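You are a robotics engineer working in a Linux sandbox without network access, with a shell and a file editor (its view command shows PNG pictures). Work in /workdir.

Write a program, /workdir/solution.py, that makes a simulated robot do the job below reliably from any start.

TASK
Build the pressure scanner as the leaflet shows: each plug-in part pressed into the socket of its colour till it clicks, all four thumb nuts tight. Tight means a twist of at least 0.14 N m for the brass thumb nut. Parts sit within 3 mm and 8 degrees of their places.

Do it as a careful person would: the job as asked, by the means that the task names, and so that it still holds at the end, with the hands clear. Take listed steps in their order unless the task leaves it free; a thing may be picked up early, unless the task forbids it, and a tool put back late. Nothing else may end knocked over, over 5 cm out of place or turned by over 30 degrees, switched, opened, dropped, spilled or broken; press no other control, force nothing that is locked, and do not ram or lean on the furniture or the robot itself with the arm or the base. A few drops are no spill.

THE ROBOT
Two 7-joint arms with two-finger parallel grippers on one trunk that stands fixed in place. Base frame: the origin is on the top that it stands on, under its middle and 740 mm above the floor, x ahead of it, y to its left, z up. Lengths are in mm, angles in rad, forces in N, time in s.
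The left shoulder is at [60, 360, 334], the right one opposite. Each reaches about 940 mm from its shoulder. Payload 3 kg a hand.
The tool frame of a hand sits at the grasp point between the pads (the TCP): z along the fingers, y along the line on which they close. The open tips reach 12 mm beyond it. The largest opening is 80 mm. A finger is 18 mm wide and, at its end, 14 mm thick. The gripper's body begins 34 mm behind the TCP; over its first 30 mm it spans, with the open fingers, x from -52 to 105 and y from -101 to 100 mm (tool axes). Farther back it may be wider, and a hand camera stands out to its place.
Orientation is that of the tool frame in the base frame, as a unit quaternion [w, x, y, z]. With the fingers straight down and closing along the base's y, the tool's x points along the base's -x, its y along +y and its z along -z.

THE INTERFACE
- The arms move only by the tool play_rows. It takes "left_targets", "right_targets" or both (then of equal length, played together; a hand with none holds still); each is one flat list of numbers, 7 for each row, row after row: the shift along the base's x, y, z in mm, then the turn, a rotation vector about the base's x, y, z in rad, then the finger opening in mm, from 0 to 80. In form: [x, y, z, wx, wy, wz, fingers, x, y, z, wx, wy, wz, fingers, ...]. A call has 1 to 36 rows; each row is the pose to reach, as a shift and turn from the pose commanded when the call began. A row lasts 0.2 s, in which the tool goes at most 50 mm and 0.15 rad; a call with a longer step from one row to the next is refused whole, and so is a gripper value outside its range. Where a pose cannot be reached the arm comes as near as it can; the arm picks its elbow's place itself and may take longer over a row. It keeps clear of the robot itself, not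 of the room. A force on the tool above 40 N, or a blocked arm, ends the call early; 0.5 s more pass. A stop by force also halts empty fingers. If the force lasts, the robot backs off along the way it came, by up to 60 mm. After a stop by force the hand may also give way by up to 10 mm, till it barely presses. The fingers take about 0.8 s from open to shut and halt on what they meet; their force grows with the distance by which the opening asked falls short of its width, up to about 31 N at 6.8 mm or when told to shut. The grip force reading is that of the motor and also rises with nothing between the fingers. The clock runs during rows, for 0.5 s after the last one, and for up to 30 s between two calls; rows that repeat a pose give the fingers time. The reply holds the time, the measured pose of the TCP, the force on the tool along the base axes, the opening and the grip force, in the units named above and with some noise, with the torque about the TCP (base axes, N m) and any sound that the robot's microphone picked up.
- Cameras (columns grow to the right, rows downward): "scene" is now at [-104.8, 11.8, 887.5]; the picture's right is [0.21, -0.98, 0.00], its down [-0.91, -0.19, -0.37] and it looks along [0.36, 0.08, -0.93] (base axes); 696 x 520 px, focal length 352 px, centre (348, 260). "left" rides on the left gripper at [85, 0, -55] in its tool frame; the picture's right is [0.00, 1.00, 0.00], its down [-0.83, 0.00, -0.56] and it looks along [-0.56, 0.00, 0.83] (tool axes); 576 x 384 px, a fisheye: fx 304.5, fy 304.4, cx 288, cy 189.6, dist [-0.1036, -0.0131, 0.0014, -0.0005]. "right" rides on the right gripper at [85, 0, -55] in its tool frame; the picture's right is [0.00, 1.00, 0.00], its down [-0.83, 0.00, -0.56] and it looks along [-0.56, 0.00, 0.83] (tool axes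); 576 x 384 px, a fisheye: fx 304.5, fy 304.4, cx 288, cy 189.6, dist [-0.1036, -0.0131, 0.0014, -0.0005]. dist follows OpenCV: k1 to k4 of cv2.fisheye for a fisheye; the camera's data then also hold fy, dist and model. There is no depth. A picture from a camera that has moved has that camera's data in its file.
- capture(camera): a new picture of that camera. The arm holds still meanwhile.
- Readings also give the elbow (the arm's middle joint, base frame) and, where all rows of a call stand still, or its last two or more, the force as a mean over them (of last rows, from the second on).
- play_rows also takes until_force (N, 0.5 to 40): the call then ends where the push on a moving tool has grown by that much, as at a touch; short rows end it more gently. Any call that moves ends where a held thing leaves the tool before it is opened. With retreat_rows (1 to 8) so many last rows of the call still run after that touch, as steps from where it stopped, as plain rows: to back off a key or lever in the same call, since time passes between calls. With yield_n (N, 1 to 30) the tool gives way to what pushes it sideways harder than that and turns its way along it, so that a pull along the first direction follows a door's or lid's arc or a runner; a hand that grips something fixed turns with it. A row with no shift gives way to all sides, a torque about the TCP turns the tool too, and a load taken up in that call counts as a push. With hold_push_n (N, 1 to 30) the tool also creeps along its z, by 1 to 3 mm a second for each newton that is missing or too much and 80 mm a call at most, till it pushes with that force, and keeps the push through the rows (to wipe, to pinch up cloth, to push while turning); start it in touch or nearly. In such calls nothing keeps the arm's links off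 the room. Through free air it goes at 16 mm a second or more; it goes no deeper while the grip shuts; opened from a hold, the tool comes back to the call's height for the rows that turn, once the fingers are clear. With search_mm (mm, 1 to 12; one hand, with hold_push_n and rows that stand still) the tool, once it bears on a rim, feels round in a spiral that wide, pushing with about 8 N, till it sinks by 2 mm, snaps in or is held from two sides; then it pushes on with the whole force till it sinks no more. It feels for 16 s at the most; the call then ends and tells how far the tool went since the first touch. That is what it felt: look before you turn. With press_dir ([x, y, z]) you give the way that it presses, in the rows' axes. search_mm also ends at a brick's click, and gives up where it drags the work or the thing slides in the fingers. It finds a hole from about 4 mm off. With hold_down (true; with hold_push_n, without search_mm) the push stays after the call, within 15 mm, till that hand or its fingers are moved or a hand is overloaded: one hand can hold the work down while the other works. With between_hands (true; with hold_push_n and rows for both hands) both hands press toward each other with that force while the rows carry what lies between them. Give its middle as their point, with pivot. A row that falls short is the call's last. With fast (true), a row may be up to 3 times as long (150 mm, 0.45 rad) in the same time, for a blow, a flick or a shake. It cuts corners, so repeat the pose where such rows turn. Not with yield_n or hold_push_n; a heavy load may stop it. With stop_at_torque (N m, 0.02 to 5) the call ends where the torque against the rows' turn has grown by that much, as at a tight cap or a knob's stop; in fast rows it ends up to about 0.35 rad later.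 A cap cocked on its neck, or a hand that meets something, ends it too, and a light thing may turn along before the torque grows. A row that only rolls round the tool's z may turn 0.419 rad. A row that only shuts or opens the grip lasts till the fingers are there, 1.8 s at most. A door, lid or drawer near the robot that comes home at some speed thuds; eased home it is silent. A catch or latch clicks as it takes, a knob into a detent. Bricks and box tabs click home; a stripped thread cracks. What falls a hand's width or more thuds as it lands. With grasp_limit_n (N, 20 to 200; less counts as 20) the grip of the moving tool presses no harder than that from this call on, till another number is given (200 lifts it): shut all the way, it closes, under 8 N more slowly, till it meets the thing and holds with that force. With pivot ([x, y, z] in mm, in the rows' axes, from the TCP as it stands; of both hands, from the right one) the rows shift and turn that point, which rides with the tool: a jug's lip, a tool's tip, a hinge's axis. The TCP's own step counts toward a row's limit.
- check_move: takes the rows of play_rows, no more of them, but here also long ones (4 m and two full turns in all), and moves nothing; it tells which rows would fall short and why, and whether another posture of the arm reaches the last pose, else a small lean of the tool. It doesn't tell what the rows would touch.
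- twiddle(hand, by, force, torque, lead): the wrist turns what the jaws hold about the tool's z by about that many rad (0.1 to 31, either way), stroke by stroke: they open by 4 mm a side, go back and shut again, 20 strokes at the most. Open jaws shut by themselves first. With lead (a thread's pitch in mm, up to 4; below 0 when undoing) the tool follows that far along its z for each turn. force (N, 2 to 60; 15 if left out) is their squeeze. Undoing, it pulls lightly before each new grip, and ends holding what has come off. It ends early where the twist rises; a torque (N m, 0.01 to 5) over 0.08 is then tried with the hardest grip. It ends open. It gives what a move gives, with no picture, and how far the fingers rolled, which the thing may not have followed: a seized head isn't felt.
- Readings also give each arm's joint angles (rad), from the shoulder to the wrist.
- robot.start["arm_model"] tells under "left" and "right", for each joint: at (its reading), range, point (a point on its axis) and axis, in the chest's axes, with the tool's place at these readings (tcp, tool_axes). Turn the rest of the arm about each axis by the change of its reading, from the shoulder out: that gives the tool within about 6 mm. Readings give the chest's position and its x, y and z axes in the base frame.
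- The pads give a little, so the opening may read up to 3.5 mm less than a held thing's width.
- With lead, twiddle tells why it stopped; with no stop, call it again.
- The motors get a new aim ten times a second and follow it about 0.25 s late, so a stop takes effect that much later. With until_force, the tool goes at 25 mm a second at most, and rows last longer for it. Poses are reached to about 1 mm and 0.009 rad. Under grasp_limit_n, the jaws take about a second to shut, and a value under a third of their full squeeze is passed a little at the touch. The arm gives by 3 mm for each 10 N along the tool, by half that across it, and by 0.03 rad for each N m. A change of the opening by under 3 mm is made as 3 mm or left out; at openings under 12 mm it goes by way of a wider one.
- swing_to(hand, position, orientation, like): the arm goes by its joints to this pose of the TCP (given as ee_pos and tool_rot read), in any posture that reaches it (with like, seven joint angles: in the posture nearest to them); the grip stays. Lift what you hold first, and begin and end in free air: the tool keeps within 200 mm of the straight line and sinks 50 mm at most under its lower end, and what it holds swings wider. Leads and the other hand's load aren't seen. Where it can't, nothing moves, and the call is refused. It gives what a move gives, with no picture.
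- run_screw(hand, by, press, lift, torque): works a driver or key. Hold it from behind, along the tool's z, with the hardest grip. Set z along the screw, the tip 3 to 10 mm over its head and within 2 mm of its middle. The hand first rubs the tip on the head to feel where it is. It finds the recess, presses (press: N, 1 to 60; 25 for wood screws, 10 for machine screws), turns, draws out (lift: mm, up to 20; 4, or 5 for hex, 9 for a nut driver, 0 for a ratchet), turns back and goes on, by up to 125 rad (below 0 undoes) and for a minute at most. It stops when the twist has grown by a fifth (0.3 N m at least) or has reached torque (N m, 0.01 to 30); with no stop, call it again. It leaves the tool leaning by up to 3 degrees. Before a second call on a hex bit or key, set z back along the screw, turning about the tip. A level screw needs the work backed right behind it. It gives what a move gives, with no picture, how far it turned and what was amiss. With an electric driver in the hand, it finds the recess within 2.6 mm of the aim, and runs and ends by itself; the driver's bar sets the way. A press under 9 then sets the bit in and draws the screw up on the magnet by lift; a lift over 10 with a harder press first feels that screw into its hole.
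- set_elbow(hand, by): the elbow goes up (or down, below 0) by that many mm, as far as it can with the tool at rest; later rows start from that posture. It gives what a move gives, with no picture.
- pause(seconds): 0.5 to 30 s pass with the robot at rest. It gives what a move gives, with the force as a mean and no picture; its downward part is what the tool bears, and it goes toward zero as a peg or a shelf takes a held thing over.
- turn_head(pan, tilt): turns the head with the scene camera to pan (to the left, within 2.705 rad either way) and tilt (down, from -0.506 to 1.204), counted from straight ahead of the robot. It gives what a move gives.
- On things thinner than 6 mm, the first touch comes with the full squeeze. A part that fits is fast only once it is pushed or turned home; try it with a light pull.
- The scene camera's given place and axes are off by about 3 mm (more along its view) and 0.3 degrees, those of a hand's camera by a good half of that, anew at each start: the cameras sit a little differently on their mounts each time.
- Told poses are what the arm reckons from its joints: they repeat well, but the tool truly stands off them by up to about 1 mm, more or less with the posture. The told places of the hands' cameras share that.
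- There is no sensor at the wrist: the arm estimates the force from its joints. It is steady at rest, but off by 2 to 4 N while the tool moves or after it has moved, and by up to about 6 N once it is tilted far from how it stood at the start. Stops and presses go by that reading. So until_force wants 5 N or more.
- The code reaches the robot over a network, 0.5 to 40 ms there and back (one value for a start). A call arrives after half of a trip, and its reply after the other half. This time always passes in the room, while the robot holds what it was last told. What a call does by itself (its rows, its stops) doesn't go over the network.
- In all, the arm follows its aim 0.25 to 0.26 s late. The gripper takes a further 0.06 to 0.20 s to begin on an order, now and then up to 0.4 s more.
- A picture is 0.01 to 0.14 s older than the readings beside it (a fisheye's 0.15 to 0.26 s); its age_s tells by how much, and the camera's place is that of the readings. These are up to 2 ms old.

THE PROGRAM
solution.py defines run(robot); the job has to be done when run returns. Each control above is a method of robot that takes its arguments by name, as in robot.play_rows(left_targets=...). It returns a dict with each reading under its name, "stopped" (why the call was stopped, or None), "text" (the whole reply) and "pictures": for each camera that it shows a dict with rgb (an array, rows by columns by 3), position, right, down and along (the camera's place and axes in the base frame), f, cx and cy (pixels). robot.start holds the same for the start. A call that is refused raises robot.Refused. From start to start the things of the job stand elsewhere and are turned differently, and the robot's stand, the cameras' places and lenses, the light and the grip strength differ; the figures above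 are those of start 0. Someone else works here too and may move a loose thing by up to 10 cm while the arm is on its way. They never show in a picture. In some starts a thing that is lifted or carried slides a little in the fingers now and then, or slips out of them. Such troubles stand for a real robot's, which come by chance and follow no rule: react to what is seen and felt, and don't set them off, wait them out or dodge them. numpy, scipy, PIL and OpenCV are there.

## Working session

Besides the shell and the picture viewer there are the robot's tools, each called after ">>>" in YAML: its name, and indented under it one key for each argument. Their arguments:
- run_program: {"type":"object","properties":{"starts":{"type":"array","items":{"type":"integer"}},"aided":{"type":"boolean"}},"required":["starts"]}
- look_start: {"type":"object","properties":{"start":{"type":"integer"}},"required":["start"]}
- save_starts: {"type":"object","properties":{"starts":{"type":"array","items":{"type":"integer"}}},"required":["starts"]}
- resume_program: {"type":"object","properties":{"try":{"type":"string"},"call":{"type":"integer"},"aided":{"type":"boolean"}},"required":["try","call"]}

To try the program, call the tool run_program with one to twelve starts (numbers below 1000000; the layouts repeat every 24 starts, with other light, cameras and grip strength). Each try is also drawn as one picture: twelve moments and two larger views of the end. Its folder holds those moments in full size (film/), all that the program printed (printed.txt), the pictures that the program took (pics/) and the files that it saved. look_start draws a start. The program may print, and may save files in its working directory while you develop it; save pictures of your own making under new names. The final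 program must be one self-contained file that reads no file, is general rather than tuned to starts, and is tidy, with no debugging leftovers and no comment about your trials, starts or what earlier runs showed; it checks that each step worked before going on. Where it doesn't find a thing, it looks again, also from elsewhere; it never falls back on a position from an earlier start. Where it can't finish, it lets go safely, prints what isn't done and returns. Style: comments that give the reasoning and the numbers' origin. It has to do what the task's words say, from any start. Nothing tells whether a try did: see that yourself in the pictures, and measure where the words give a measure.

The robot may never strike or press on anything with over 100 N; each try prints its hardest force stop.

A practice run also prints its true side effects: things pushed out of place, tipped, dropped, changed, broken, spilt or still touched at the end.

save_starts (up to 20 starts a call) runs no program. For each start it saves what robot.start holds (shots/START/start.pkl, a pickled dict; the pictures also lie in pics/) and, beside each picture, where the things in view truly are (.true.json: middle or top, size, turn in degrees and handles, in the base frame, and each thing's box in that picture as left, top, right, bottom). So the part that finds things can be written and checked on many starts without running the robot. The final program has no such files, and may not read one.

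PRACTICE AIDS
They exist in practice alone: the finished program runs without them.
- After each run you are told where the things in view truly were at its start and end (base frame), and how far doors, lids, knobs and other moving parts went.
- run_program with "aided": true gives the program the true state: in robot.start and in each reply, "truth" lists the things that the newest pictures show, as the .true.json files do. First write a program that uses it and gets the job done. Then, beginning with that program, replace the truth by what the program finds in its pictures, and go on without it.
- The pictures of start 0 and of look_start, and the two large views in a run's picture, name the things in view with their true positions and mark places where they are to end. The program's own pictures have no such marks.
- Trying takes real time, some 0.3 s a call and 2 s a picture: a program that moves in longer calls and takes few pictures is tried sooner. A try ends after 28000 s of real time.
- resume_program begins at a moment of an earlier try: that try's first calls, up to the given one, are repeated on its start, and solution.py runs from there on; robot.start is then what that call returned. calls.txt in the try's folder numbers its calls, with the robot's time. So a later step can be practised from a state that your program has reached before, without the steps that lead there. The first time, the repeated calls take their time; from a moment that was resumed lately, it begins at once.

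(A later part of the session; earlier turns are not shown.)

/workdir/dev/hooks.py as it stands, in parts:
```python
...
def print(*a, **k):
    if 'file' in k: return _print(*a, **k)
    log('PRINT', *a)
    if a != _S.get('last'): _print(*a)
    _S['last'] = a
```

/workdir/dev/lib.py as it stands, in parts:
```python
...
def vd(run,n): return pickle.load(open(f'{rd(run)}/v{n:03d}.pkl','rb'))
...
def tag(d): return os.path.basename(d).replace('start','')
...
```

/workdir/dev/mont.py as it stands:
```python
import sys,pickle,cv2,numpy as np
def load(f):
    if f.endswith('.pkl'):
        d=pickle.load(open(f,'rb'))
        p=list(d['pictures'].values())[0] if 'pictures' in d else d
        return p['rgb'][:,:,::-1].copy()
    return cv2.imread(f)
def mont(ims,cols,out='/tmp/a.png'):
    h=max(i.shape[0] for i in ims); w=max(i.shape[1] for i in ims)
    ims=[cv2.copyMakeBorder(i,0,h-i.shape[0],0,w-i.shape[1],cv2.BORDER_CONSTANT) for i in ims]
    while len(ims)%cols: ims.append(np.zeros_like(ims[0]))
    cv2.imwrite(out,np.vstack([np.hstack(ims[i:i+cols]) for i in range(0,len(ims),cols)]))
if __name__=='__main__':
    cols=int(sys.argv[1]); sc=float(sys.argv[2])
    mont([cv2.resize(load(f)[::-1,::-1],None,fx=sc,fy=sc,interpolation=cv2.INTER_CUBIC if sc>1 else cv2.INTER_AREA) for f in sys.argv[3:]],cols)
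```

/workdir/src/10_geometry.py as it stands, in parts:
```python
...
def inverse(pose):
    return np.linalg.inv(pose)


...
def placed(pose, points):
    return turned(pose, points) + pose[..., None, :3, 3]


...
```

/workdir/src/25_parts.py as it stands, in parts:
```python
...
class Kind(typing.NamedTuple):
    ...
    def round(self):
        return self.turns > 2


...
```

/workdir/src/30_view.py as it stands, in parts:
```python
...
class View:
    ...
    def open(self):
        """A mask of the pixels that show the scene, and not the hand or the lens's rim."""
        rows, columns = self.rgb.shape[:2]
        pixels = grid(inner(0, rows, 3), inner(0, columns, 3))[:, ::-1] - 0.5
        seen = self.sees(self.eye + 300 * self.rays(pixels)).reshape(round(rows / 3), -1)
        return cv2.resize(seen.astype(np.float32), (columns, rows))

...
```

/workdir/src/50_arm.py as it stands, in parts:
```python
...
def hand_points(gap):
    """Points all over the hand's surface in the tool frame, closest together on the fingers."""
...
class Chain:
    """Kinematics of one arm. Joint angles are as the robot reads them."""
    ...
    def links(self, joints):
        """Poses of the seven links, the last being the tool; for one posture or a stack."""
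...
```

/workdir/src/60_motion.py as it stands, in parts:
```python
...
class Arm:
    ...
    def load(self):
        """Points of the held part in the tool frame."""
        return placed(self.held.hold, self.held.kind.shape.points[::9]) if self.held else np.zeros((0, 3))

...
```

```bash
cd /workdir && dev/lg 040_22 296 308 -g 'GRASP|grip'; dev/lg 040_22 320 345 -a | grep -v view | cut -c1-135;  dev/lg 040_22 603 632 -a | grep -v "view\|PRINT\|STEP\|!!" | cut -c1-135; grep -A3 "view 9[0-3] \|view 8[89] " runs/039_start22/log.txt | tr -s ' ' | cut -c1-120
```

```text
c300 GRASP right cost 6.8 square False lay -0.40 open 25.0 [71.7 209.3 18.1] yaw -119 tilt 157.1 room [10.4]
c307 grip 19.4 27.5 f0.53 e0.61 c0.74 [1.4 -0. -0.6]
c320 . play_ r [416.1 -320.4 51.1] F [-4.4 1.1 9.7] gap 19.4
c321 . play_ r [416. -319.6 48.2] F [-2.3 0.1 2. ] gap 19.4 uf STOP touch
c322 . play_ r [416. -320. 48.1] F [-2.8 1.2 1.8] gap 19.4
c323 . play_ r [415.2 -320.4 48. ] F [1.9 1.1 0. ] gap 32.5
c324 . play_ r [416.2 -319.9 98.2] F [1. 1.1 -1.3] gap 32.5
c325 . swing r [449.2 -292. 173.3] F [-1.1 -0.7 -1. ] gap 32.5
c327 . swing r [454.9 -328.9 154.4] F [1.7 0.4 0.7] gap 32.5
c328 fit logger board [84, 85] q0.63 e0.74 c0.85 [420.4 -321.8 0. ] yaw 4 tilt 0.0 ERR [-0.6 1.2 0. ] tilt 0
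c328 GRASP right cost 0.0 square True lay 0.00 open 25.0 [415.4 -322.2 15.5] yaw 4 tilt 180.0 room [71.4]
c329 . play_ r [455. -329.2 154.9] F [1.6 0. 0.4] gap 25.4
c330 . swing r [415.1 -321.8 65.8] F [1.3 -0.9 -0.5] gap 25.4
c331 hover f0.66 e0.73 c0.82 [0.5 -0.7 0. ] ERR [-0.2 0.4 0. ] tilt 0
c332 . play_ r [416.2 -322.8 43.7] F [-0.8 -1.2 -0.3] gap 25.4
c333 . play_ r [415.8 -323.1 15.8] F [-0.2 0.1 0.1] gap 25.4 uf
c334 . play_ r [415.8 -323. 15.9] F [-0.2 0.1 0.7] gap 19.4
c335 grip 19.4 28.4 f0.59 e0.67 c0.75 [-0.6 -0.1 0. ]
c336 . play_ r [415.9 -322.8 66. ] F [0. -0.4 -1.2] gap 19.4
c337 . swing r [211.7 15.3 110.2] F [1.6 -2.7 -2. ] gap 19.4
c338 . swing r [180.3 99. 104.7] F [2. -2.1 -1.5] gap 19.4
c339 hold f0.66 e0.69 c0.90 [0. -0. 0.] -0 | slid f0.66 e0.69 c0.89 [0. -0. 0.] -0 TRUE [1.3 0.5 0.4] tilt 0
c339 work f0.46 e0.54 c0.68 [268.2 104.8 -0.3] yaw -83 tilt 0.6 ERR [1.2 1.6 -1.3] tilt 0
c340 . play_ r [283.4 110.9 104.5] F [-0.1 0.2 -1.3] gap 19.4
c341 hold f0.65 e0.69 c0.89 [0. 0. 0.] -0 | slid f0.65 e0.69 c0.88 [-0. 0. 0.1] -0 TRUE [1.5 1.2 1. ] tilt 0
c341 insert at [283.5 111.3 58.9] yaw -83 tilt 180.0
c342 . play_ r [283.9 111.2 78.1] F [0.8 -1.7 -0.8] gap 19.4
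c343 . play_ r [283.5 111.6 70.7] F [2.2 -1.7 -0.1] gap 19.4 {'until_force': 8} STOP touch
c344 . play_ r [281.5 110.5 58.9] F [0.8 -0.4 0. ] gap 19.4 {'hold_push_n': 8, 'search_mm': 4} STOP it sank and bears again, or is held
c345 . play_ r [281.6 110.6 58.9] F [0.8 -0.3 -0.1] gap 19.4
c345 INSERTED off [-1.9 -0.7 0. ]
c603 . swing r [72. 41.8 65.8] F [0.9 1.9 -0.5] gap 25.5
c604 hover f0.89 e0.89 c1.00 [1.2 0.6 -0. ] ERR [0.9 1.3 0. ] tilt 0
c604 hover f0.67 e0.67 c1.00 [1.2 0.7 0. ] ERR [1. 1.5 0. ] tilt 0
c605 . play_ r [73.1 42.5 44.4] F [1.4 2.1 0.3] gap 25.5
c606 . play_ r [73.1 42.5 16.1] F [-0.1 2.3 1. ] gap 25.5 uf
c607 . play_ r [73.1 42.4 16. ] F [-0.1 2.3 1.1] gap 16.8
c608 grip 16.8 28.3 f0.84 e0.86 c0.97 [1. -0.1 1.1]
c609 . play_ r [72.4 42.4 66. ] F [-0.3 1.6 -1.6] gap 16.8
c610 . swing r [252.4 -59.4 110.1] F [1.1 1.6 -1.6] gap 16.8
c611 . swing r [382.6 -325.4 111.2] F [0.4 -0.3 -1.7] gap 16.8
c612 . swing r [456. -323.2 83.3] F [-3.1 1.7 1.5] gap 16.8 STOP stopped (right hand): the force on the tool passed its limit at 40 N (
c613 . swing r [463.4 -333.1 85.4] F [-3.1 2.1 -0.5] gap 16.8 STOP stopped (right hand): the force on the tool passed its limit at 40 N
c614 . swing r [455.8 -380.8 67.7] F [1.6 0.5 -1.5] gap 16.8 STOP stopped (right hand): the force on the tool passed its limit at 40 N 
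c615 . swing r [354.8 -437.2 110.4] F [1.9 3. -2.3] gap 16.8
c616 . swing r [483.1 -465.5 66.6] F [-1.3 -0.3 0.9] gap 16.8
c617 hold f0.48 e0.65 c0.49 [-0.2 0.1 0. ] 0 | slid f0.51 e0.72 c0.41 [-0.7 0.1 0.4] 3 TRUE [-0.2 -0.2 1.3] tilt 0
c618 . play_ r [482.6 -465.3 60.5] F [-2.2 1.4 1. ] gap 16.8 STOP the force on the tool passed its limit at 40 N (the readings are from
c619 . play_ r [482.4 -465.4 58.3] F [-1.8 -0.6 -1.2] gap 16.8 uf STOP touch
c620 . play_ r [482.5 -465.4 58.3] F [-0.4 -0.9 -1. ] gap 16.8
c621 . play_ r [482.5 -465.4 58.3] F [0.1 -0.9 -1.3] gap 29.8
c622 . play_ r [482. -465.9 107.9] F [-1.3 -0.6 -1.4] gap 29.8
c623 . swing r [508.6 -441.9 140. ] F [1.7 1.1 -2.5] gap 29.8
c625 . swing r [474. -465.7 130.1] F [1.6 0.6 -2.8] gap 29.8
c626 fit thumb nut [120, 121] q0.81 e0.84 c0.97 [481.6 -469.6 -0. ] yaw 0 tilt 0.0 ERR [0.6 0.4 -0. ] tilt 0
c626 fit thumb nut [120, 121] q0.58 e0.66 c0.88 [483.2 -470.3 12. ] yaw 0 tilt 180.0 ERR [2.2 -0.3 0. ] tilt 0
c626 GRASP right cost 0.0 square True lay 0.00 open 25.5 [481.6 -469.6 18. ] yaw 150 tilt 180.0 room [77.5]
c627 . play_ r [474.1 -465.3 129.8] F [1.8 0.8 -2.8] gap 25.9
c628 . swing r [481.6 -470.2 67.7] F [-1. 1.5 -0.5] gap 25.9
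c629 hover f0.80 e0.81 c1.00 [0.3 -0.1 0. ] ERR [0.8 0.3 0. ] tilt 0
c629 hover f0.43 e0.48 c0.78 [2.4 -1.2 0. ] ERR [2.9 -0.8 0. ] tilt 0
c630 . play_ r [481.7 -469.9 46.3] F [1.9 0.8 -1.2] gap 25.9
c631 . play_ r [482.3 -469.5 18.4] F [0. 0.8 0.4] gap 25.9 uf
c632 . play_ r [482.2 -469.5 18.6] F [0.5 0.9 0.7] gap 15.9
 603.5 c336 view 88 right [ 430.2 -364.4 99.1]
 603.5 c336 hold f0.04 e0.11 c-0.22 [-1. -0.3 -0.2] -2 | slid f0.41 e0.70 c0.17 [-0.3 -0. 1.5] 16 TRUE [ 0.7 -1.3 -0.2] 
 603.5 c336 !! see_hold Setback the logger board has shifted in the fingers
 603.5 c336 PRINT Trying again: the logger board has shifted in the fingers.
--
 614.9 c340 view 89 right [ 567.1 -428.8 71.9]
 614.9 c340 hold f0.38 e0.70 c0.08 [0. 0.1 0.1] 0 | slid f0.38 e0.70 c0.09 [0. 0.1 0.2] 0 TRUE [0.5 0.8 0.3] tilt 1
 616.3 c341 . play_ r [ 478.8 -379.6 48.1] F [ 2.4 0.5 -1.2] gap 19.4 
 621.4 c342 . play_ r [ 478.8 -379.5 17.6] F [ 2.5 -0.8 1.3] gap 19.4 {'until_force': 6} STOP stopped in row 23 (right h
--
 628.8 c347 view 90 right [ 480.5 -381.6 236.4]
 632.1 c348 . swing r [ 459.9 -353.6 125.7] F [0.9 0.2 0.2] gap 32.5 
 632.1 c349 view 91 right [ 398.5 -292.4 179.3]
 632.1 c349 fit logger board [90, 91] q0.64 e0.76 c0.84 [ 480.9 -380.4 0. ] yaw -30 tilt 0.1 ERR [ 0.9 -0.4 0. ] tilt 0
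 632.1 c349 GRASP right cost 0.0 square True lay 0.00 open 25.0 [ 476.5 -377.9 15.5] yaw -30 tilt 179.9 room [87.2]
 634.5 c350 . play_ r [ 459.9 -353.5 125.6] F [0.9 0.2 0.2] gap 25.4 
--
 639.9 c352 view 92 right [ 552.1 -419.1 118.6]
 639.9 c352 hover f0.68 e0.74 c0.83 [-0.8 1.4 0.1] ERR [0.1 1. 0.1] tilt 0
 641.5 c353 . play_ r [ 475.9 -376.8 43.5] F [ 0. -0.5 1. ] gap 25.4 
 645.8 c354 . play_ r [ 475.9 -376.9 15.8] F [ 1.8 -0.4 0. ] gap 25.4 {'until_force': 6} 
--
 646.7 c356 view 93 right [ 551.9 -418.1 69.3]
 646.7 c356 grip 19.4 27.9 f0.62 e0.69 c0.80 [ 0.2 -0. 0.1]
 649.0 c357 . play_ r [ 475.2 -376.8 65.2] F [ 1.9 -1.1 -2.2] gap 19.4 
 652.7 c358 . swing r [ 405.7 -415.3 109.1] F [ 2.2 1. -2.8] gap 19.4 
```

```bash
cd /workdir && cat > /tmp/t.py <<'E'
exec(open('/workdir/dev/lib.py').read())
st=pickle.load(open('/workdir/shots/0/start.pkl','rb')); CH={s:Chain(st['arm_model'][s],st['chest position']) for s in('left','right')}
for d in sorted(glob.glob('/workdir/runs/0[34]*_start22')):
    for f in sorted(glob.glob(d+'/v*.pkl'))[7:]:
        D=pickle.load(open(f,'rb')); P=D['things']['leaflet']; q=np.array(D['joints'][D['side']]); T=CH[D['side']].links(q)[-1]
        H=hand_points(D['gap']); h=placed(inverse(P)@T,H); ok=(h[:,0]>0)&(h[:,0]<297)&(h[:,1]>-470)&(h[:,1]<-200); h,H=h[ok],H[ok]
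        if len(h) and h[:,2].min()<8: k=h[:,2].argmin(); print(tag(d),f[-7:-4],h[k].round(),H[k].round(),placed(T,H[k:k+1])[0].round(),q.round(2),'held' if D['hold'] is not None else '')
for n in (82,119): print(vd('040_22',n)['joints']['left'], [(t['name'],t['centre']) for t in vd('040_22',n)['truth']][:30])
E
python3 /tmp/t.py; ls runs/040_start22/pics | head -5; sed -n 305,316p runs/040_start22/calls.txt
```

```text
038_22 051 [ 120. -254.   -9.] [ 19. 101. -35.] [ 550. -251.   99.] [ 0.98  0.94  0.05  1.32 -0.05  0.88 -0.53] 
038_22 052 [  78. -255.  -32.] [ 19. 101. -35.] [ 550. -252.   51.] [ 0.98  1.04  0.05  1.28 -0.06  0.82 -0.53] held
039_22 088 [ 130. -337.  -17.] [-19. 101. -35.] [ 574. -331.  105.] [ 0.25  0.32 -0.33  2.64 -0.03  0.    0.5 ] held
039_22 089 [ 104. -441.  -39.] [110. -13. -66.] [ 595. -433.   70.] [-0.19  0.37  0.07  2.32  0.21  0.93 -2.89] held
039_22 090 [ 191. -408.   -6.] [ -19. -101.  -35.] [ 606. -398.  162.] [ 0.2   0.28 -0.06  2.21 -0.36  1.18 -0.42] 
039_22 092 [ 127. -420.    4.] [ 98. -13. -47.] [ 567. -416.  112.] [-0.13  0.23  0.07  2.66 -0.07  0.25 -2.62] 
039_22 093 [  84. -419.  -21.] [ 98. -13. -47.] [ 567. -415.   63.] [-0.07  0.4   0.02  2.62 -0.06  0.12 -2.62] held
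039_22 130 [ 114. -317.  -49.] [-19. 101. -35.] [ 591. -308.   75.] [-0.29  0.48  0.13  2.24  0.64  1.13  0.4 ] held
039_22 131 [ 156. -313.  -41.] [-19. 101. -35.] [ 604. -302.  115.] [-0.2   0.37  0.1   2.23  0.38  1.06  0.41] 
039_22 132 [ 151. -297.  -18.] [-19. 101. -35.] [ 579. -290.  122.] [ 0.15  0.17 -0.03  2.66  0.01  0.32  1.29] 
039_22 133 [ 134. -292.  -27.] [-19. 101. -35.] [ 578. -285.  103.] [ 0.11  0.23 -0.01  2.64  0.01  0.27  1.14] 
039_22 134 [  91. -293.  -52.] [-19. 101. -35.] [ 578. -286.   53.] [ 0.11  0.4  -0.01  2.6   0.02  0.14  1.13] held
039_22 156 [ 209. -438.  -59.] [  19. -101.  -35.] [ 665. -419.  151.] [ 0.7   0.58 -0.85  2.48 -0.   -0.19 -2.32] 
039_22 157 [ 181. -455.  -42.] [-19. 101. -35.] [ 639. -441.  136.] [-0.27  0.47 -0.04  2.08  0.03  0.6  -0.33] 
039_22 171 [ 224. -249.   -7.] [  9. -30.  12.] [ 603. -241.  190.] [ 1.26  0.92 -0.44  1.31 -0.77  0.62 -1.51] 
039_22 172 [ 209. -335.  -35.] [ 9. 26. 12.] [ 634. -323.  163.] [ 0.26  0.22 -0.15  2.33  2.46  0.37  0.5 ] 
040_22 082 [ 120. -399.   -5.] [110. -13. -66.] [ 569. -395.  101.] [-0.17  0.22  0.05  2.55 -0.08  0.68 -3.21] held
040_22 083 [ 101. -308.   -3.] [110. -13. -66.] [ 544. -307.   86.] [ 0.03  0.22  0.06  2.57  0.04  0.75 -3.08] held
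040_22 119 [ 189. -424.  -34.] [ -20. -100. -145.] [ 631. -410.  147.] [ 0.22  0.47 -0.22  2.28 -0.73  1.05 -0.46] held
040_22 120 [ 265. -466.    5.] [ -20. -100. -125.] [ 642. -452.  232.] [ 0.05  0.27 -0.09  2.24 -0.45  1.11 -0.52] 
040_22 123 [  69. -392.  -13.] [-19. 101. -35.] [ 549. -391.   53.] [-0.21  0.41 -0.03  2.56  0.07  0.17  0.22] held
[-0.81 -0.6   0.    2.3   0.    1.44 -0.41] [('scanner base', [267.0, 103.0, 28.0]), ('sensor board', [268.0, 103.0, 29.0]), ('logger board', [450.0, -410.0, 62.0]), ('steel spacer', [299.0, 170.0, 33.0]), ('steel spacer', [252.0, 164.0, 33.0]), ('steel spacer', [266.0, 41.0, 33.0]), ('steel spacer', [314.0, 47.0, 33.0]), ('red pressure sensor', [230.0, 146.0, 37.0]), ('yellow pressure sensor', [234.0, 115.0, 37.0]), ('blue pressure sensor', [238.0, 83.0, 37.0]), ('white pressure sensor', [242.0, 51.0, 37.0]), ('controller module', [308.0, -55.0, 11.0]), ('terminal block', [70.0, -216.0, 10.0]), ('brass thumb nut', [130.0, 96.0, 6.0]), ('brass thumb nut', [383.0, 134.0, 6.0]), ('brass thumb nut', [69.0, 38.0, 6.0])]
[-0.8  -0.6  -0.01  2.3  -0.    1.44 -0.41] [('scanner base', [268.0, 102.0, 28.0]), ('sensor board', [268.0, 101.0, 29.0]), ('logger board', [283.0, 105.0, 49.0]), ('steel spacer', [299.0, 169.0, 33.0]), ('steel spacer', [251.0, 162.0, 33.0]), ('steel spacer', [268.0, 40.0, 33.0]), ('steel spacer', [316.0, 46.0, 33.0]), ('red pressure sensor', [230.0, 144.0, 37.0]), ('yellow pressure sensor', [234.0, 112.0, 37.0]), ('blue pressure sensor', [239.0, 81.0, 37.0]), ('white pressure sensor', [244.0, 49.0, 37.0]), ('controller module', [308.0, -55.0, 11.0]), ('terminal block', [70.0, -216.0, 10.0]), ('brass thumb nut', [268.0, 39.0, 51.0]), ('brass thumb nut', [316.0, 46.0, 51.0]), ('brass thumb nut', [480.0, -470.0,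 56.0])]
000_left.json
000_left.png
000_right.json
000_right.png
000_scene.json
305 545.9 s play_rows
306 546.9 s play_rows
307 547.4 s capture
308 549.1 s play_rows
309 560.1 s swing_to
310 562.6 s swing_to
311 564.0 s swing_to
312 566.7 s swing_to
313 567.2 s capture
314 568.3 s play_rows
315 569.5 s play_rows
316 571.5 s play_rows
```

```bash
cd /workdir && wc -l src/*.py && cat src/00_head.py src/10_geometry.py src/15_colours.py src/20_shapes.py src/25_parts.py
```

```text
    16 src/00_head.py
    91 src/10_geometry.py
    59 src/15_colours.py
   159 src/20_shapes.py
   115 src/25_parts.py
   156 src/30_view.py
   105 src/35_match.py
   153 src/40_find.py
   145 src/50_arm.py
   133 src/60_motion.py
   207 src/70_space.py
   152 src/75_lookout.py
   224 src/80_grasp.py
   378 src/90_job.py
  2093 total
"""Builds the pressure scanner in the order of its leaflet.

Lengths are in mm, angles in rad, forces in N. A pose is a 4 x 4 matrix in the base frame.
"""
import contextlib
import copy
import functools
import heapq
import math
import time
import typing

import cv2
import numpy as np
from scipy.spatial.transform import Rotation


# ------------------------------------------------------------------------------------ geometry

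X, Y, Z = np.eye(3)


def unit(v):
    return v / (np.linalg.norm(v, axis=-1, keepdims=True) + 1e-12)


def rotation(vector):
    return Rotation.from_rotvec(np.reshape(vector, (-1, 3))).as_matrix().reshape(np.shape(vector) + (3,))


def turn_between(a, b):
    """The rotation vector, in the base's axes, that turns pose a to pose b."""
    return Rotation.from_matrix(b[:3, :3] @ a[:3, :3].T).as_rotvec()


def pose_of(position=(0, 0, 0), axes=np.eye(3)):
    """One pose, or a stack of them where the arguments are stacks."""
    position = np.asarray(position, float)
    pose = np.zeros(np.broadcast_shapes(position.shape[:-1], axes.shape[:-2]) + (4, 4))
    pose[..., :3, :3], pose[..., :3, 3], pose[..., 3, 3] = axes, position, 1
    return pose


def level_pose(position, yaw):
    return pose_of(position, rotation(np.multiply.outer(yaw, Z)))


def yaw_of(pose):
    return math.atan2(pose[1, 0], pose[0, 0])


def shifted(pose, by):
    return pose_of(pose[..., :3, 3] + by, pose[..., :3, :3])


def inverse(pose):
    return np.linalg.inv(pose)


def turned(pose, vectors):
    return vectors @ np.swapaxes(pose[..., :3, :3], -1, -2)


def placed(pose, points):
    return turned(pose, points) + pose[..., None, :3, 3]


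def nudged(pose, values, pivot=np.zeros(3), axes=np.eye(3)):
    """The pose shifted by values[:3] and turned by values[3:] about a point of its own."""
    centred = pose @ pose_of(pivot)
    shift, turn = values[..., :3] @ axes.T, values[..., 3:] @ axes.T
    return pose_of(centred[..., :3, 3] + shift, rotation(turn) @ centred[..., :3, :3]) @ pose_of(-pivot)


def distance(a, b):
    return float(np.linalg.norm(a[:3, 3] - b[:3, 3]))


def grid(*axes):
    """All combinations of the values along the axes, one to a row."""
    return np.stack(np.meshgrid(*axes, indexing="ij"), -1).reshape(-1, len(axes)).astype(float)


def spread(low, high, step):
    """Evenly spaced values from low to high, no more than step apart."""
    return np.linspace(low, high, math.ceil((high - low) / step - 1e-9) + 1)


def circle(count):
    return np.arange(count) * 2 * math.pi / count


def box_distance(points, low, high):
    """Signed distance of points from a box whose sides lie along the axes."""
    excess = np.maximum(np.asarray(low) - points, points - np.asarray(high))
    return np.linalg.norm(np.maximum(excess, 0), axis=-1) + np.minimum(excess.max(-1), 0)


def behind_boxes(points, eye, boxes):
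    """For each point and each (low, high) box: does the box cut the line of sight?"""
    sight = eye - points
    length = np.linalg.norm(sight, axis=1, keepdims=True)
    reach = (boxes[None] - points[:, None, None]) / (sight / length + 1e-12)[:, None, None]
    enter, leave = reach.min(2).max(2), reach.max(2).min(2)
    # A line that merely starts on the box or grazes it passes.
    return np.minimum(leave, length) - np.maximum(enter, 0) > 0.3



# -------------------------------------------------------------------------------------- colours
# Colours are taken relative to the teal table top, which cancels each camera's cast and the
# light's strength. A shade is a range of log(red / green), of log(blue / green) and of log
# brightness; the ranges hold what the hand cameras show of the kit in light and in shadow.

ANY = (-9, 9)
SHADES = {
    "table": ((-0.15, 0.15), (-0.13, 0.13), ANY),
    "red": ((0.75, 9), (-0.24, 0.04), ANY),
    "pink": ((0.6, 1.3), (0.04, 0.4), ANY),
    "orange": ((0.7, 1.4), (-1.1, -0.24), ANY),
    "yellow": ((0.25, 0.68), (-9, -0.38), ANY),
    "olive": ((-0.1, 0.68), (-9, -0.2), ANY),
    "green": ((-0.6, 0.14), (-0.6, -0.14), ANY),
    "blue": ((-0.7, 0.36), (0.24, 9), ANY),
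    "neutral": ((0.17, 0.6), (-0.4, 0.14), ANY),
    "grey": ((0.17, 0.5), (-0.2, 0.14), (-0.9, 9)),
    "light": ((0.17, 0.62), (-0.2, 0.14), (-0.15, 9)),
    "black": ((0.15, 0.62), (-0.35, 0.2), (-9, -0.25)),
    "hole": (ANY, ANY, (-9, -0.6)),
    "mirror": (ANY, ANY, ANY),
}
# How a finish looks where it faces up and where it faces sideways: metal mirrors the table.
FINISHES = {"white": ("light", "grey"), "steel": ("light", "mirror"), "brass": ("yellow", "olive")}


def tones_of(rgb):
    red, green, blue = np.moveaxis(np.log(rgb + 6), -1, 0)  # the 6 calms the grain in black
    return np.stack([red - green, blue - green, np.maximum(np.maximum(red, green), blue)], -1)


def table_tone(views):
    """The commonest tone in pictures that look down on the table."""
    tones = np.vstack([tones_of(view.rgb[20:250:3, 100:480:3]).reshape(-1, 3) for view in views])
    counts, reds, blues = np.histogram2d(*tones[:, :2].T, 50, [(-1, 1), (-1, 1)])
    i, j = np.unravel_index(cv2.blur(counts, (3, 3)).argmax(), counts.shape)
    return np.median(tones[np.abs(tones[:, :2] - [reds[i], blues[j]]).max(1) < 0.1], 0)


def likeness(tones, ranges):
    """From 1 well inside a shade's ranges down to 0 well outside."""
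    low, high = np.array(ranges, np.float32).T
    depth = np.minimum(tones - low, high - tones) / np.array([0.1, 0.1, 0.3], np.float32)
    return np.clip(0.5 + depth, 0, 1).prod(-1)


def shades_of(rgb, table):
    """For each of the SHADES, a picture of how well each pixel has it."""
    tones = tones_of(rgb) - table
    # Brightness counts against the table close by, so that the arm's shadow does not matter.
    bare = likeness(tones, SHADES["table"])
    sums = cv2.resize(np.dstack([bare * tones[..., 2], bare]), None, fx=1 / 8, fy=1 / 8, interpolation=cv2.INTER_AREA)
    sums = cv2.GaussianBlur(sums, (0, 0), 3) + 0.05 * cv2.GaussianBlur(sums, (0, 0), 15)
    tones[..., 2] -= cv2.resize(sums[..., 0] / (sums[..., 1] + 1e-6), bare.shape[::-1])
    shades = {name: likeness(tones, ranges) for name, ranges in SHADES.items()}
    shades["mirror"] /= 2  # a mirror may show anything, which speaks neither for it nor against it
    return shades


# --------------------------------------------------------------------------------------- shapes

def even_directions(count):
    height = 1 - (2 * np.arange(count) + 1) / count
    angle, radius = np.arange(count) * math.pi * (3 - math.sqrt(5)), np.sqrt(1 - height ** 2)
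    return np.column_stack([radius * np.cos(angle), radius * np.sin(angle), height])


DIRECTIONS = even_directions(600)  # about 8 degrees apart


def inner(low, high, step):
    """The middles of equal pieces, each about step long."""
    count = max(1, round((high - low) / step))
    return low + (np.arange(count) + 0.5) * (high - low) / count


def spokes(radius, step):
    angles = circle(max(8, round(2 * math.pi * radius / step)))
    return np.column_stack([np.cos(angles), np.sin(angles), 0 * angles])


class Shape:
    """A rigid thing made of blocks and upright cylinders, sampled for matching with pictures.

    An edge sample holds a point, its tangent, the normals of the two faces that meet there,
    a radius (for the outline of a cylinder, which shifts with the point of view), the index
    of its solid and a weight. A face sample holds a point, its normal, its solid, the area
    that it counts for, and its shade when it faces up and when it faces sideways.
    """

    def __init__(self, step):
        self.step = step
        self.edges = np.zeros((0, 15))
        self.faces = np.zeros((0, 10))
        self.solids = np.zeros((0, 2, 3))
        self.screens = np.zeros((0, 2, 3))  # boxes that do nothing but hide it

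    def _add_edge(self, points, tangent, first, second, radius=0, weight=1):
        tail = np.array([radius, len(self.solids) - 1, weight], float)
        rows = np.hstack(np.broadcast_arrays(points, tangent, first, second, tail))
        self.edges = np.vstack([self.edges, rows])

    def _add_face(self, points, normal, area, finish):
        if finish:
            shades = [list(SHADES).index(shade) for shade in FINISHES.get(finish, (finish, finish))]
            tail = np.tile([len(self.solids) - 1, area / len(points), *shades], (len(points), 1))
            self.faces = np.vstack([self.faces, np.hstack([*np.broadcast_arrays(points, normal), tail])])

    def block(self, middle, size, bottom, top, finish, weight=1, step=None):
        step = step or self.step
        ends = np.array([[middle[0] - size[0] / 2, middle[1] - size[1] / 2, bottom],
                         [middle[0] + size[0] / 2, middle[1] + size[1] / 2, top]])
        self.solids = np.concatenate([self.solids, ends[None]])
        thin = top - bottom < 2.5  # its lower edges blur into the upper ones
        axes = np.eye(3)
        for a, b, c in ((0, 1, 2), (1, 0, 2), (2, 0, 1)):
            for i, j in ((0, 0), (0, 1), (1, 0), (1, 1)):
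                if not thin or (a != 2 and j == 1):
                    points = grid(inner(*ends[:, a], step), [ends[i, b]], [ends[j, c]]) @ axes[[a, b, c]]
                    self._add_edge(points, axes[a], (2 * i - 1) * axes[b], (2 * j - 1) * axes[c], weight=weight)
            for i in (0, 1):
                if not thin or a == 2:
                    points = grid([ends[i, a]], *(inner(*ends[:, k], 1.5 * step) for k in (b, c))) @ axes[[a, b, c]]
                    area = np.prod(ends[1, [b, c]] - ends[0, [b, c]])
                    self._add_face(points, (2 * i - 1) * axes[a], weight * area, finish)
        return self

    def cylinder(self, middle, radius, bottom, top, finish, bore=0, weight=1, emphasis=1):
        """With emphasis, a small feature that tells which way round a thing is counts for more."""
        x, y = middle
        self.solids = np.concatenate([self.solids, [[[x - radius, y - radius, bottom], [x + radius, y + radius, top]]]])
        outward = spokes(radius, self.step)
        for height in inner(bottom, top, self.step):
            self._add_face([x, y, height] + radius * outward, outward,
                           emphasis * 2 * math.pi * radius * min(self.step, top - bottom), finish)
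            for side in (-radius, radius):
                self._add_edge(np.array([[x, y, height]]), Z, Z, -Z, side, weight)
        for height, normal in ((bottom, -Z), (top, Z)):
            self._add_edge([x, y, height] + radius * outward, np.cross(Z, outward), normal, outward, weight=weight)
            rings = np.vstack([r * spokes(r, self.step) for r in inner(bore, radius, self.step)])
            self._add_face([x, y, height] + rings, normal, emphasis * math.pi * (radius ** 2 - bore ** 2), finish)
            if bore:
                self.ring(middle, bore, height, normal, weight)
                self._add_face([x, y, height] + bore / 2 * spokes(0, 1), normal, 3 * math.pi * bore ** 2, "hole")
        return self

    def ring(self, middle, radius, height, normal=Z, weight=1):
        """A circle drawn on a face of the solid that was added last."""
        outward = spokes(radius, self.step)
        self._add_edge([*middle, height] + radius * outward, np.cross(Z, outward), normal, normal, weight=weight)
        return self

    def frame(self, middle, size, height, weight=1):
        """A rectangle drawn on top of the solid that was added last."""
        for a, along, across in ((0, X, Y), (1, Y, X)):
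            for side in (-0.5, 0.5):
                run = inner(-size[a] / 2, size[a] / 2, self.step)
                points = [*middle, height] + np.outer(run, along) + side * size[1 - a] * across
                self._add_edge(points, along, Z, Z, weight=weight)
        return self

    def joined(self, other, shift):
        """A new shape of this one and another on top of it, which is shifted but not turned."""
        edges, faces = other.edges.copy(), other.faces[::3].copy()  # fewer samples do for the whole
        faces[:, 7] *= 3
        edges[:, :3] += shift
        faces[:, :3] += shift
        edges[:, 13] += len(self.solids)
        faces[:, 6] += len(self.solids)
        lit = box_distance(self.faces[:, :2], *(other.bounds + shift)[:, :2]) > 0  # the rest is in deep shade
        whole = Shape(self.step)
        whole.edges, whole.faces = np.vstack([self.edges, edges]), np.vstack([self.faces[lit], faces])
        whole.solids = np.concatenate([self.solids, other.solids + shift])
        return whole

    def set_on(self, other, shift):
        """This shape, as far as it shows when it is joined to the other with that shift."""
        shape = copy.copy(self)
        shape.screens = other.solids - shift
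        return shape

    def _unhidden(self, points, solid, eye):
        hidden = behind_boxes(points, eye, np.concatenate([self.solids, self.screens]))
        hidden[np.arange(len(points)), solid.astype(int)] = False
        return ~hidden.any(1)

    def edges_seen(self, eye):
        """Points, tangents and weights of the edges in sight from eye (in the shape's frame)."""
        points, tangents = self.edges[:, :3], self.edges[:, 3:6]
        points = points + self.edges[:, 12:13] * unit(np.cross(tangents, eye - points))
        sight = unit(eye - points)
        facing = np.maximum((sight * self.edges[:, 6:9]).sum(1), (sight * self.edges[:, 9:12]).sum(1))
        # A face seen nearly edge-on is too narrow to resolve; a cylinder's outline always shows.
        seen = (facing > 0.12) | (self.edges[:, 12] != 0)
        seen[seen] = self._unhidden(points[seen], self.edges[seen, 13], eye)
        return points[seen], tangents[seen], self.edges[seen, 14]

    @functools.lru_cache(maxsize=None)
    def areas_seen(self, direction):
        """The apparent area of each face sample from one of the DIRECTIONS."""
        areas = self.faces[:, 7] * np.maximum(self.faces[:, 3:6] @ DIRECTIONS[direction], 0)
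        seen = areas > 0
        areas[seen] *= self._unhidden(self.faces[seen, :3], self.faces[seen, 6], 1e4 * DIRECTIONS[direction])
        return areas

    @property
    def points(self):
        return np.vstack([self.edges[:, :3], self.faces[:, :3]])

    @property
    def bounds(self):
        return np.array([self.solids[:, 0].min(0), self.solids[:, 1].max(0)])

    @property
    def middle(self):
        return self.bounds.mean(0)


# ---------------------------------------------------------------------------------------- parts
# All sizes were measured on the kit with the hand cameras. A part's frame has its origin under
# its middle, and its axes run like the base's once the part is in place.

POSTS = [(-62, 40), (62, 40), (62, -8), (-62, -8)]
POST_TOP = 55
BOARD_THICKNESS = 2
SENSOR_SOCKETS = {"white": (48, -32), "blue": (16, -32), "yellow": (-16, -32), "red": (-48, -32)}


def base_shape():
    shape = Shape(2).block((0, 0), (149, 103), 11, 13, "white", weight=0.5, step=6)
    shape.block((0, 0), (120, 80), 0, 10, None, weight=0, step=40)  # its feet do not show
    for foot in POSTS + [(-62, -42), (0, -42), (62, -42)]:
        shape.cylinder(foot, 4.6, 13.4, 21, "brass", emphasis=4)
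    for post in POSTS:
        shape.cylinder(post, 2.45, 21.4, POST_TOP - 1, None)
    return shape


def board_shape(size, colour, holes, sockets):
    shape = Shape(1.5).block((0, 0), size, 0, BOARD_THICKNESS, colour, weight=0.5, step=5)
    for hole in holes:
        shape.ring(hole, 2.8, 2.2).ring(hole, 5.05, 2.2)
    for middle, outside, inside, top, finish in sockets:
        shape.block(middle, outside, BOARD_THICKNESS, top, finish, step=2.5).frame(middle, inside, top, weight=0.5)
    return shape


def sensor_board_shape():
    sockets = [(middle, (20, 20), (16, 11), 9, colour) for colour, middle in SENSOR_SOCKETS.items()]
    shape = board_shape((143.7, 97.6), "green", POSTS, sockets)
    return shape.block((0, 4), (35.8, 13.8), 2, 14.8, "black", step=2.5)


def logger_board_shape():
    sockets = [((-16, 0), (40, 20.2), (32.4, 12.4), 12, "black"), ((24, 0), (18, 22), (12, 16.2), 12, "orange")]
    return board_shape((143.6, 65.7), "blue", grid([-62, 62], [-24, 24]), sockets)


def sensor_shape(colour):
    shape = Shape(1.5).block((0, 0), (17.8, 17.8), 6, 18, colour).block((0, 0), (13.8, 9), 0, 6, "black")
    for x in (-4.5, 4.5):
        shape.cylinder((x, 0), 1.8, 18, 24.5, "black", weight=0.5, emphasis=2)
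    return shape


def terminal_shape():
    shape = Shape(1.5).block((0, 0), (9, 13.8), 0, 6, "black").block((0, 0), (15.8, 19.8), 6, 20, "orange")
    for y in (-5, 5):
        shape.cylinder((0, y), 2.2, 20, 20.4, "steel", weight=0.5)
    return shape


def controller_shape():
    shape = Shape(1.5).block((0, 0), (30, 10), 0, 6, "black").block((0, 0), (39.8, 19.8), 6, 14, "black")
    return shape.block((0, 0), (18, 14), 14, 16, "steel")


def spacer_shape():
    return Shape(1.5).cylinder((0, 0), 6, 0, 20, "steel", bore=2.8)


def nut_shape():
    # The edges of the collar under its head count for little: brass on brass hardly shows.
    collar = Shape(1.5).cylinder((0, 0), 6, 0, 3.6, "brass", bore=2.55, weight=0.3)
    return collar.cylinder((0, 0), 8.85, 3.6, 12, "brass", bore=2.55)


class Kind(typing.NamedTuple):
    name: str
    shape: Shape
    shade: str  # it is spotted by a patch of this shade
    patch: float  # of about this radius
    least: float  # a match must be this good: between what it scores and what look-alikes do
    turns: int = 1  # in how many ways round it is the same
    pinch: tuple = ()  # where the pads hold it, high enough to clear what lies round its place
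    widths: tuple = ()  # its width there along x and y; 0 where no finger fits

    @property
    def large(self):
        return self.turns == 1

    @property
    def plug(self):
        return self.turns == 2

    @property
    def round(self):
        return self.turns > 2


def sensor(colour):
    shade, least = ("light", 0.27) if colour == "white" else (colour, 0.15)
    return Kind(f"{colour} sensor", sensor_shape(colour), shade, 10, least, 2, (0, 0, 13.5), (18, 18))


BASE = Kind("base", base_shape(), "grey", 65, 0.2)
SENSOR_BOARD = Kind("sensor board", sensor_board_shape(), "green", 62, 0.2, 1, (0, 4, 9.5), (36, 14))
LOGGER_BOARD = Kind("logger board", logger_board_shape(), "blue", 50, 0.2, 1, (-5, 0, 9.5), (0, 20))
TERMINAL = Kind("terminal block", terminal_shape(), "orange", 10, 0.2, 2, (0, 0, 14.5), (16, 20))
CONTROLLER = Kind("controller", controller_shape(), "neutral", 16, 0.12, 2, (0, 0, 13.5), (40, 20))
SPACER = Kind("spacer", spacer_shape(), "light", 6.5, 0.48, 24, (0, 0, 12), (12, 12))
NUT = Kind("thumb nut", nut_shape(), "yellow", 9, 0.42, 24, (0, 0, 12), (17.5, 17.5))

# The leaflet's steps 2 to 7: each part with its place in the base's frame.
STEPS = [(SENSOR_BOARD, (0, 0, 21)),
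         *((sensor(colour), (*socket, 24.3)) for colour, socket in SENSOR_SOCKETS.items()),
         *((SPACER, (*post, 23)) for post in POSTS),
         (LOGGER_BOARD, (0, 16, 43)),
         *((NUT, (*post, 45)) for post in POSTS),
         (TERMINAL, (24, 16, 49.3)),
         (CONTROLLER, (-16, 16, 49.3))]
```

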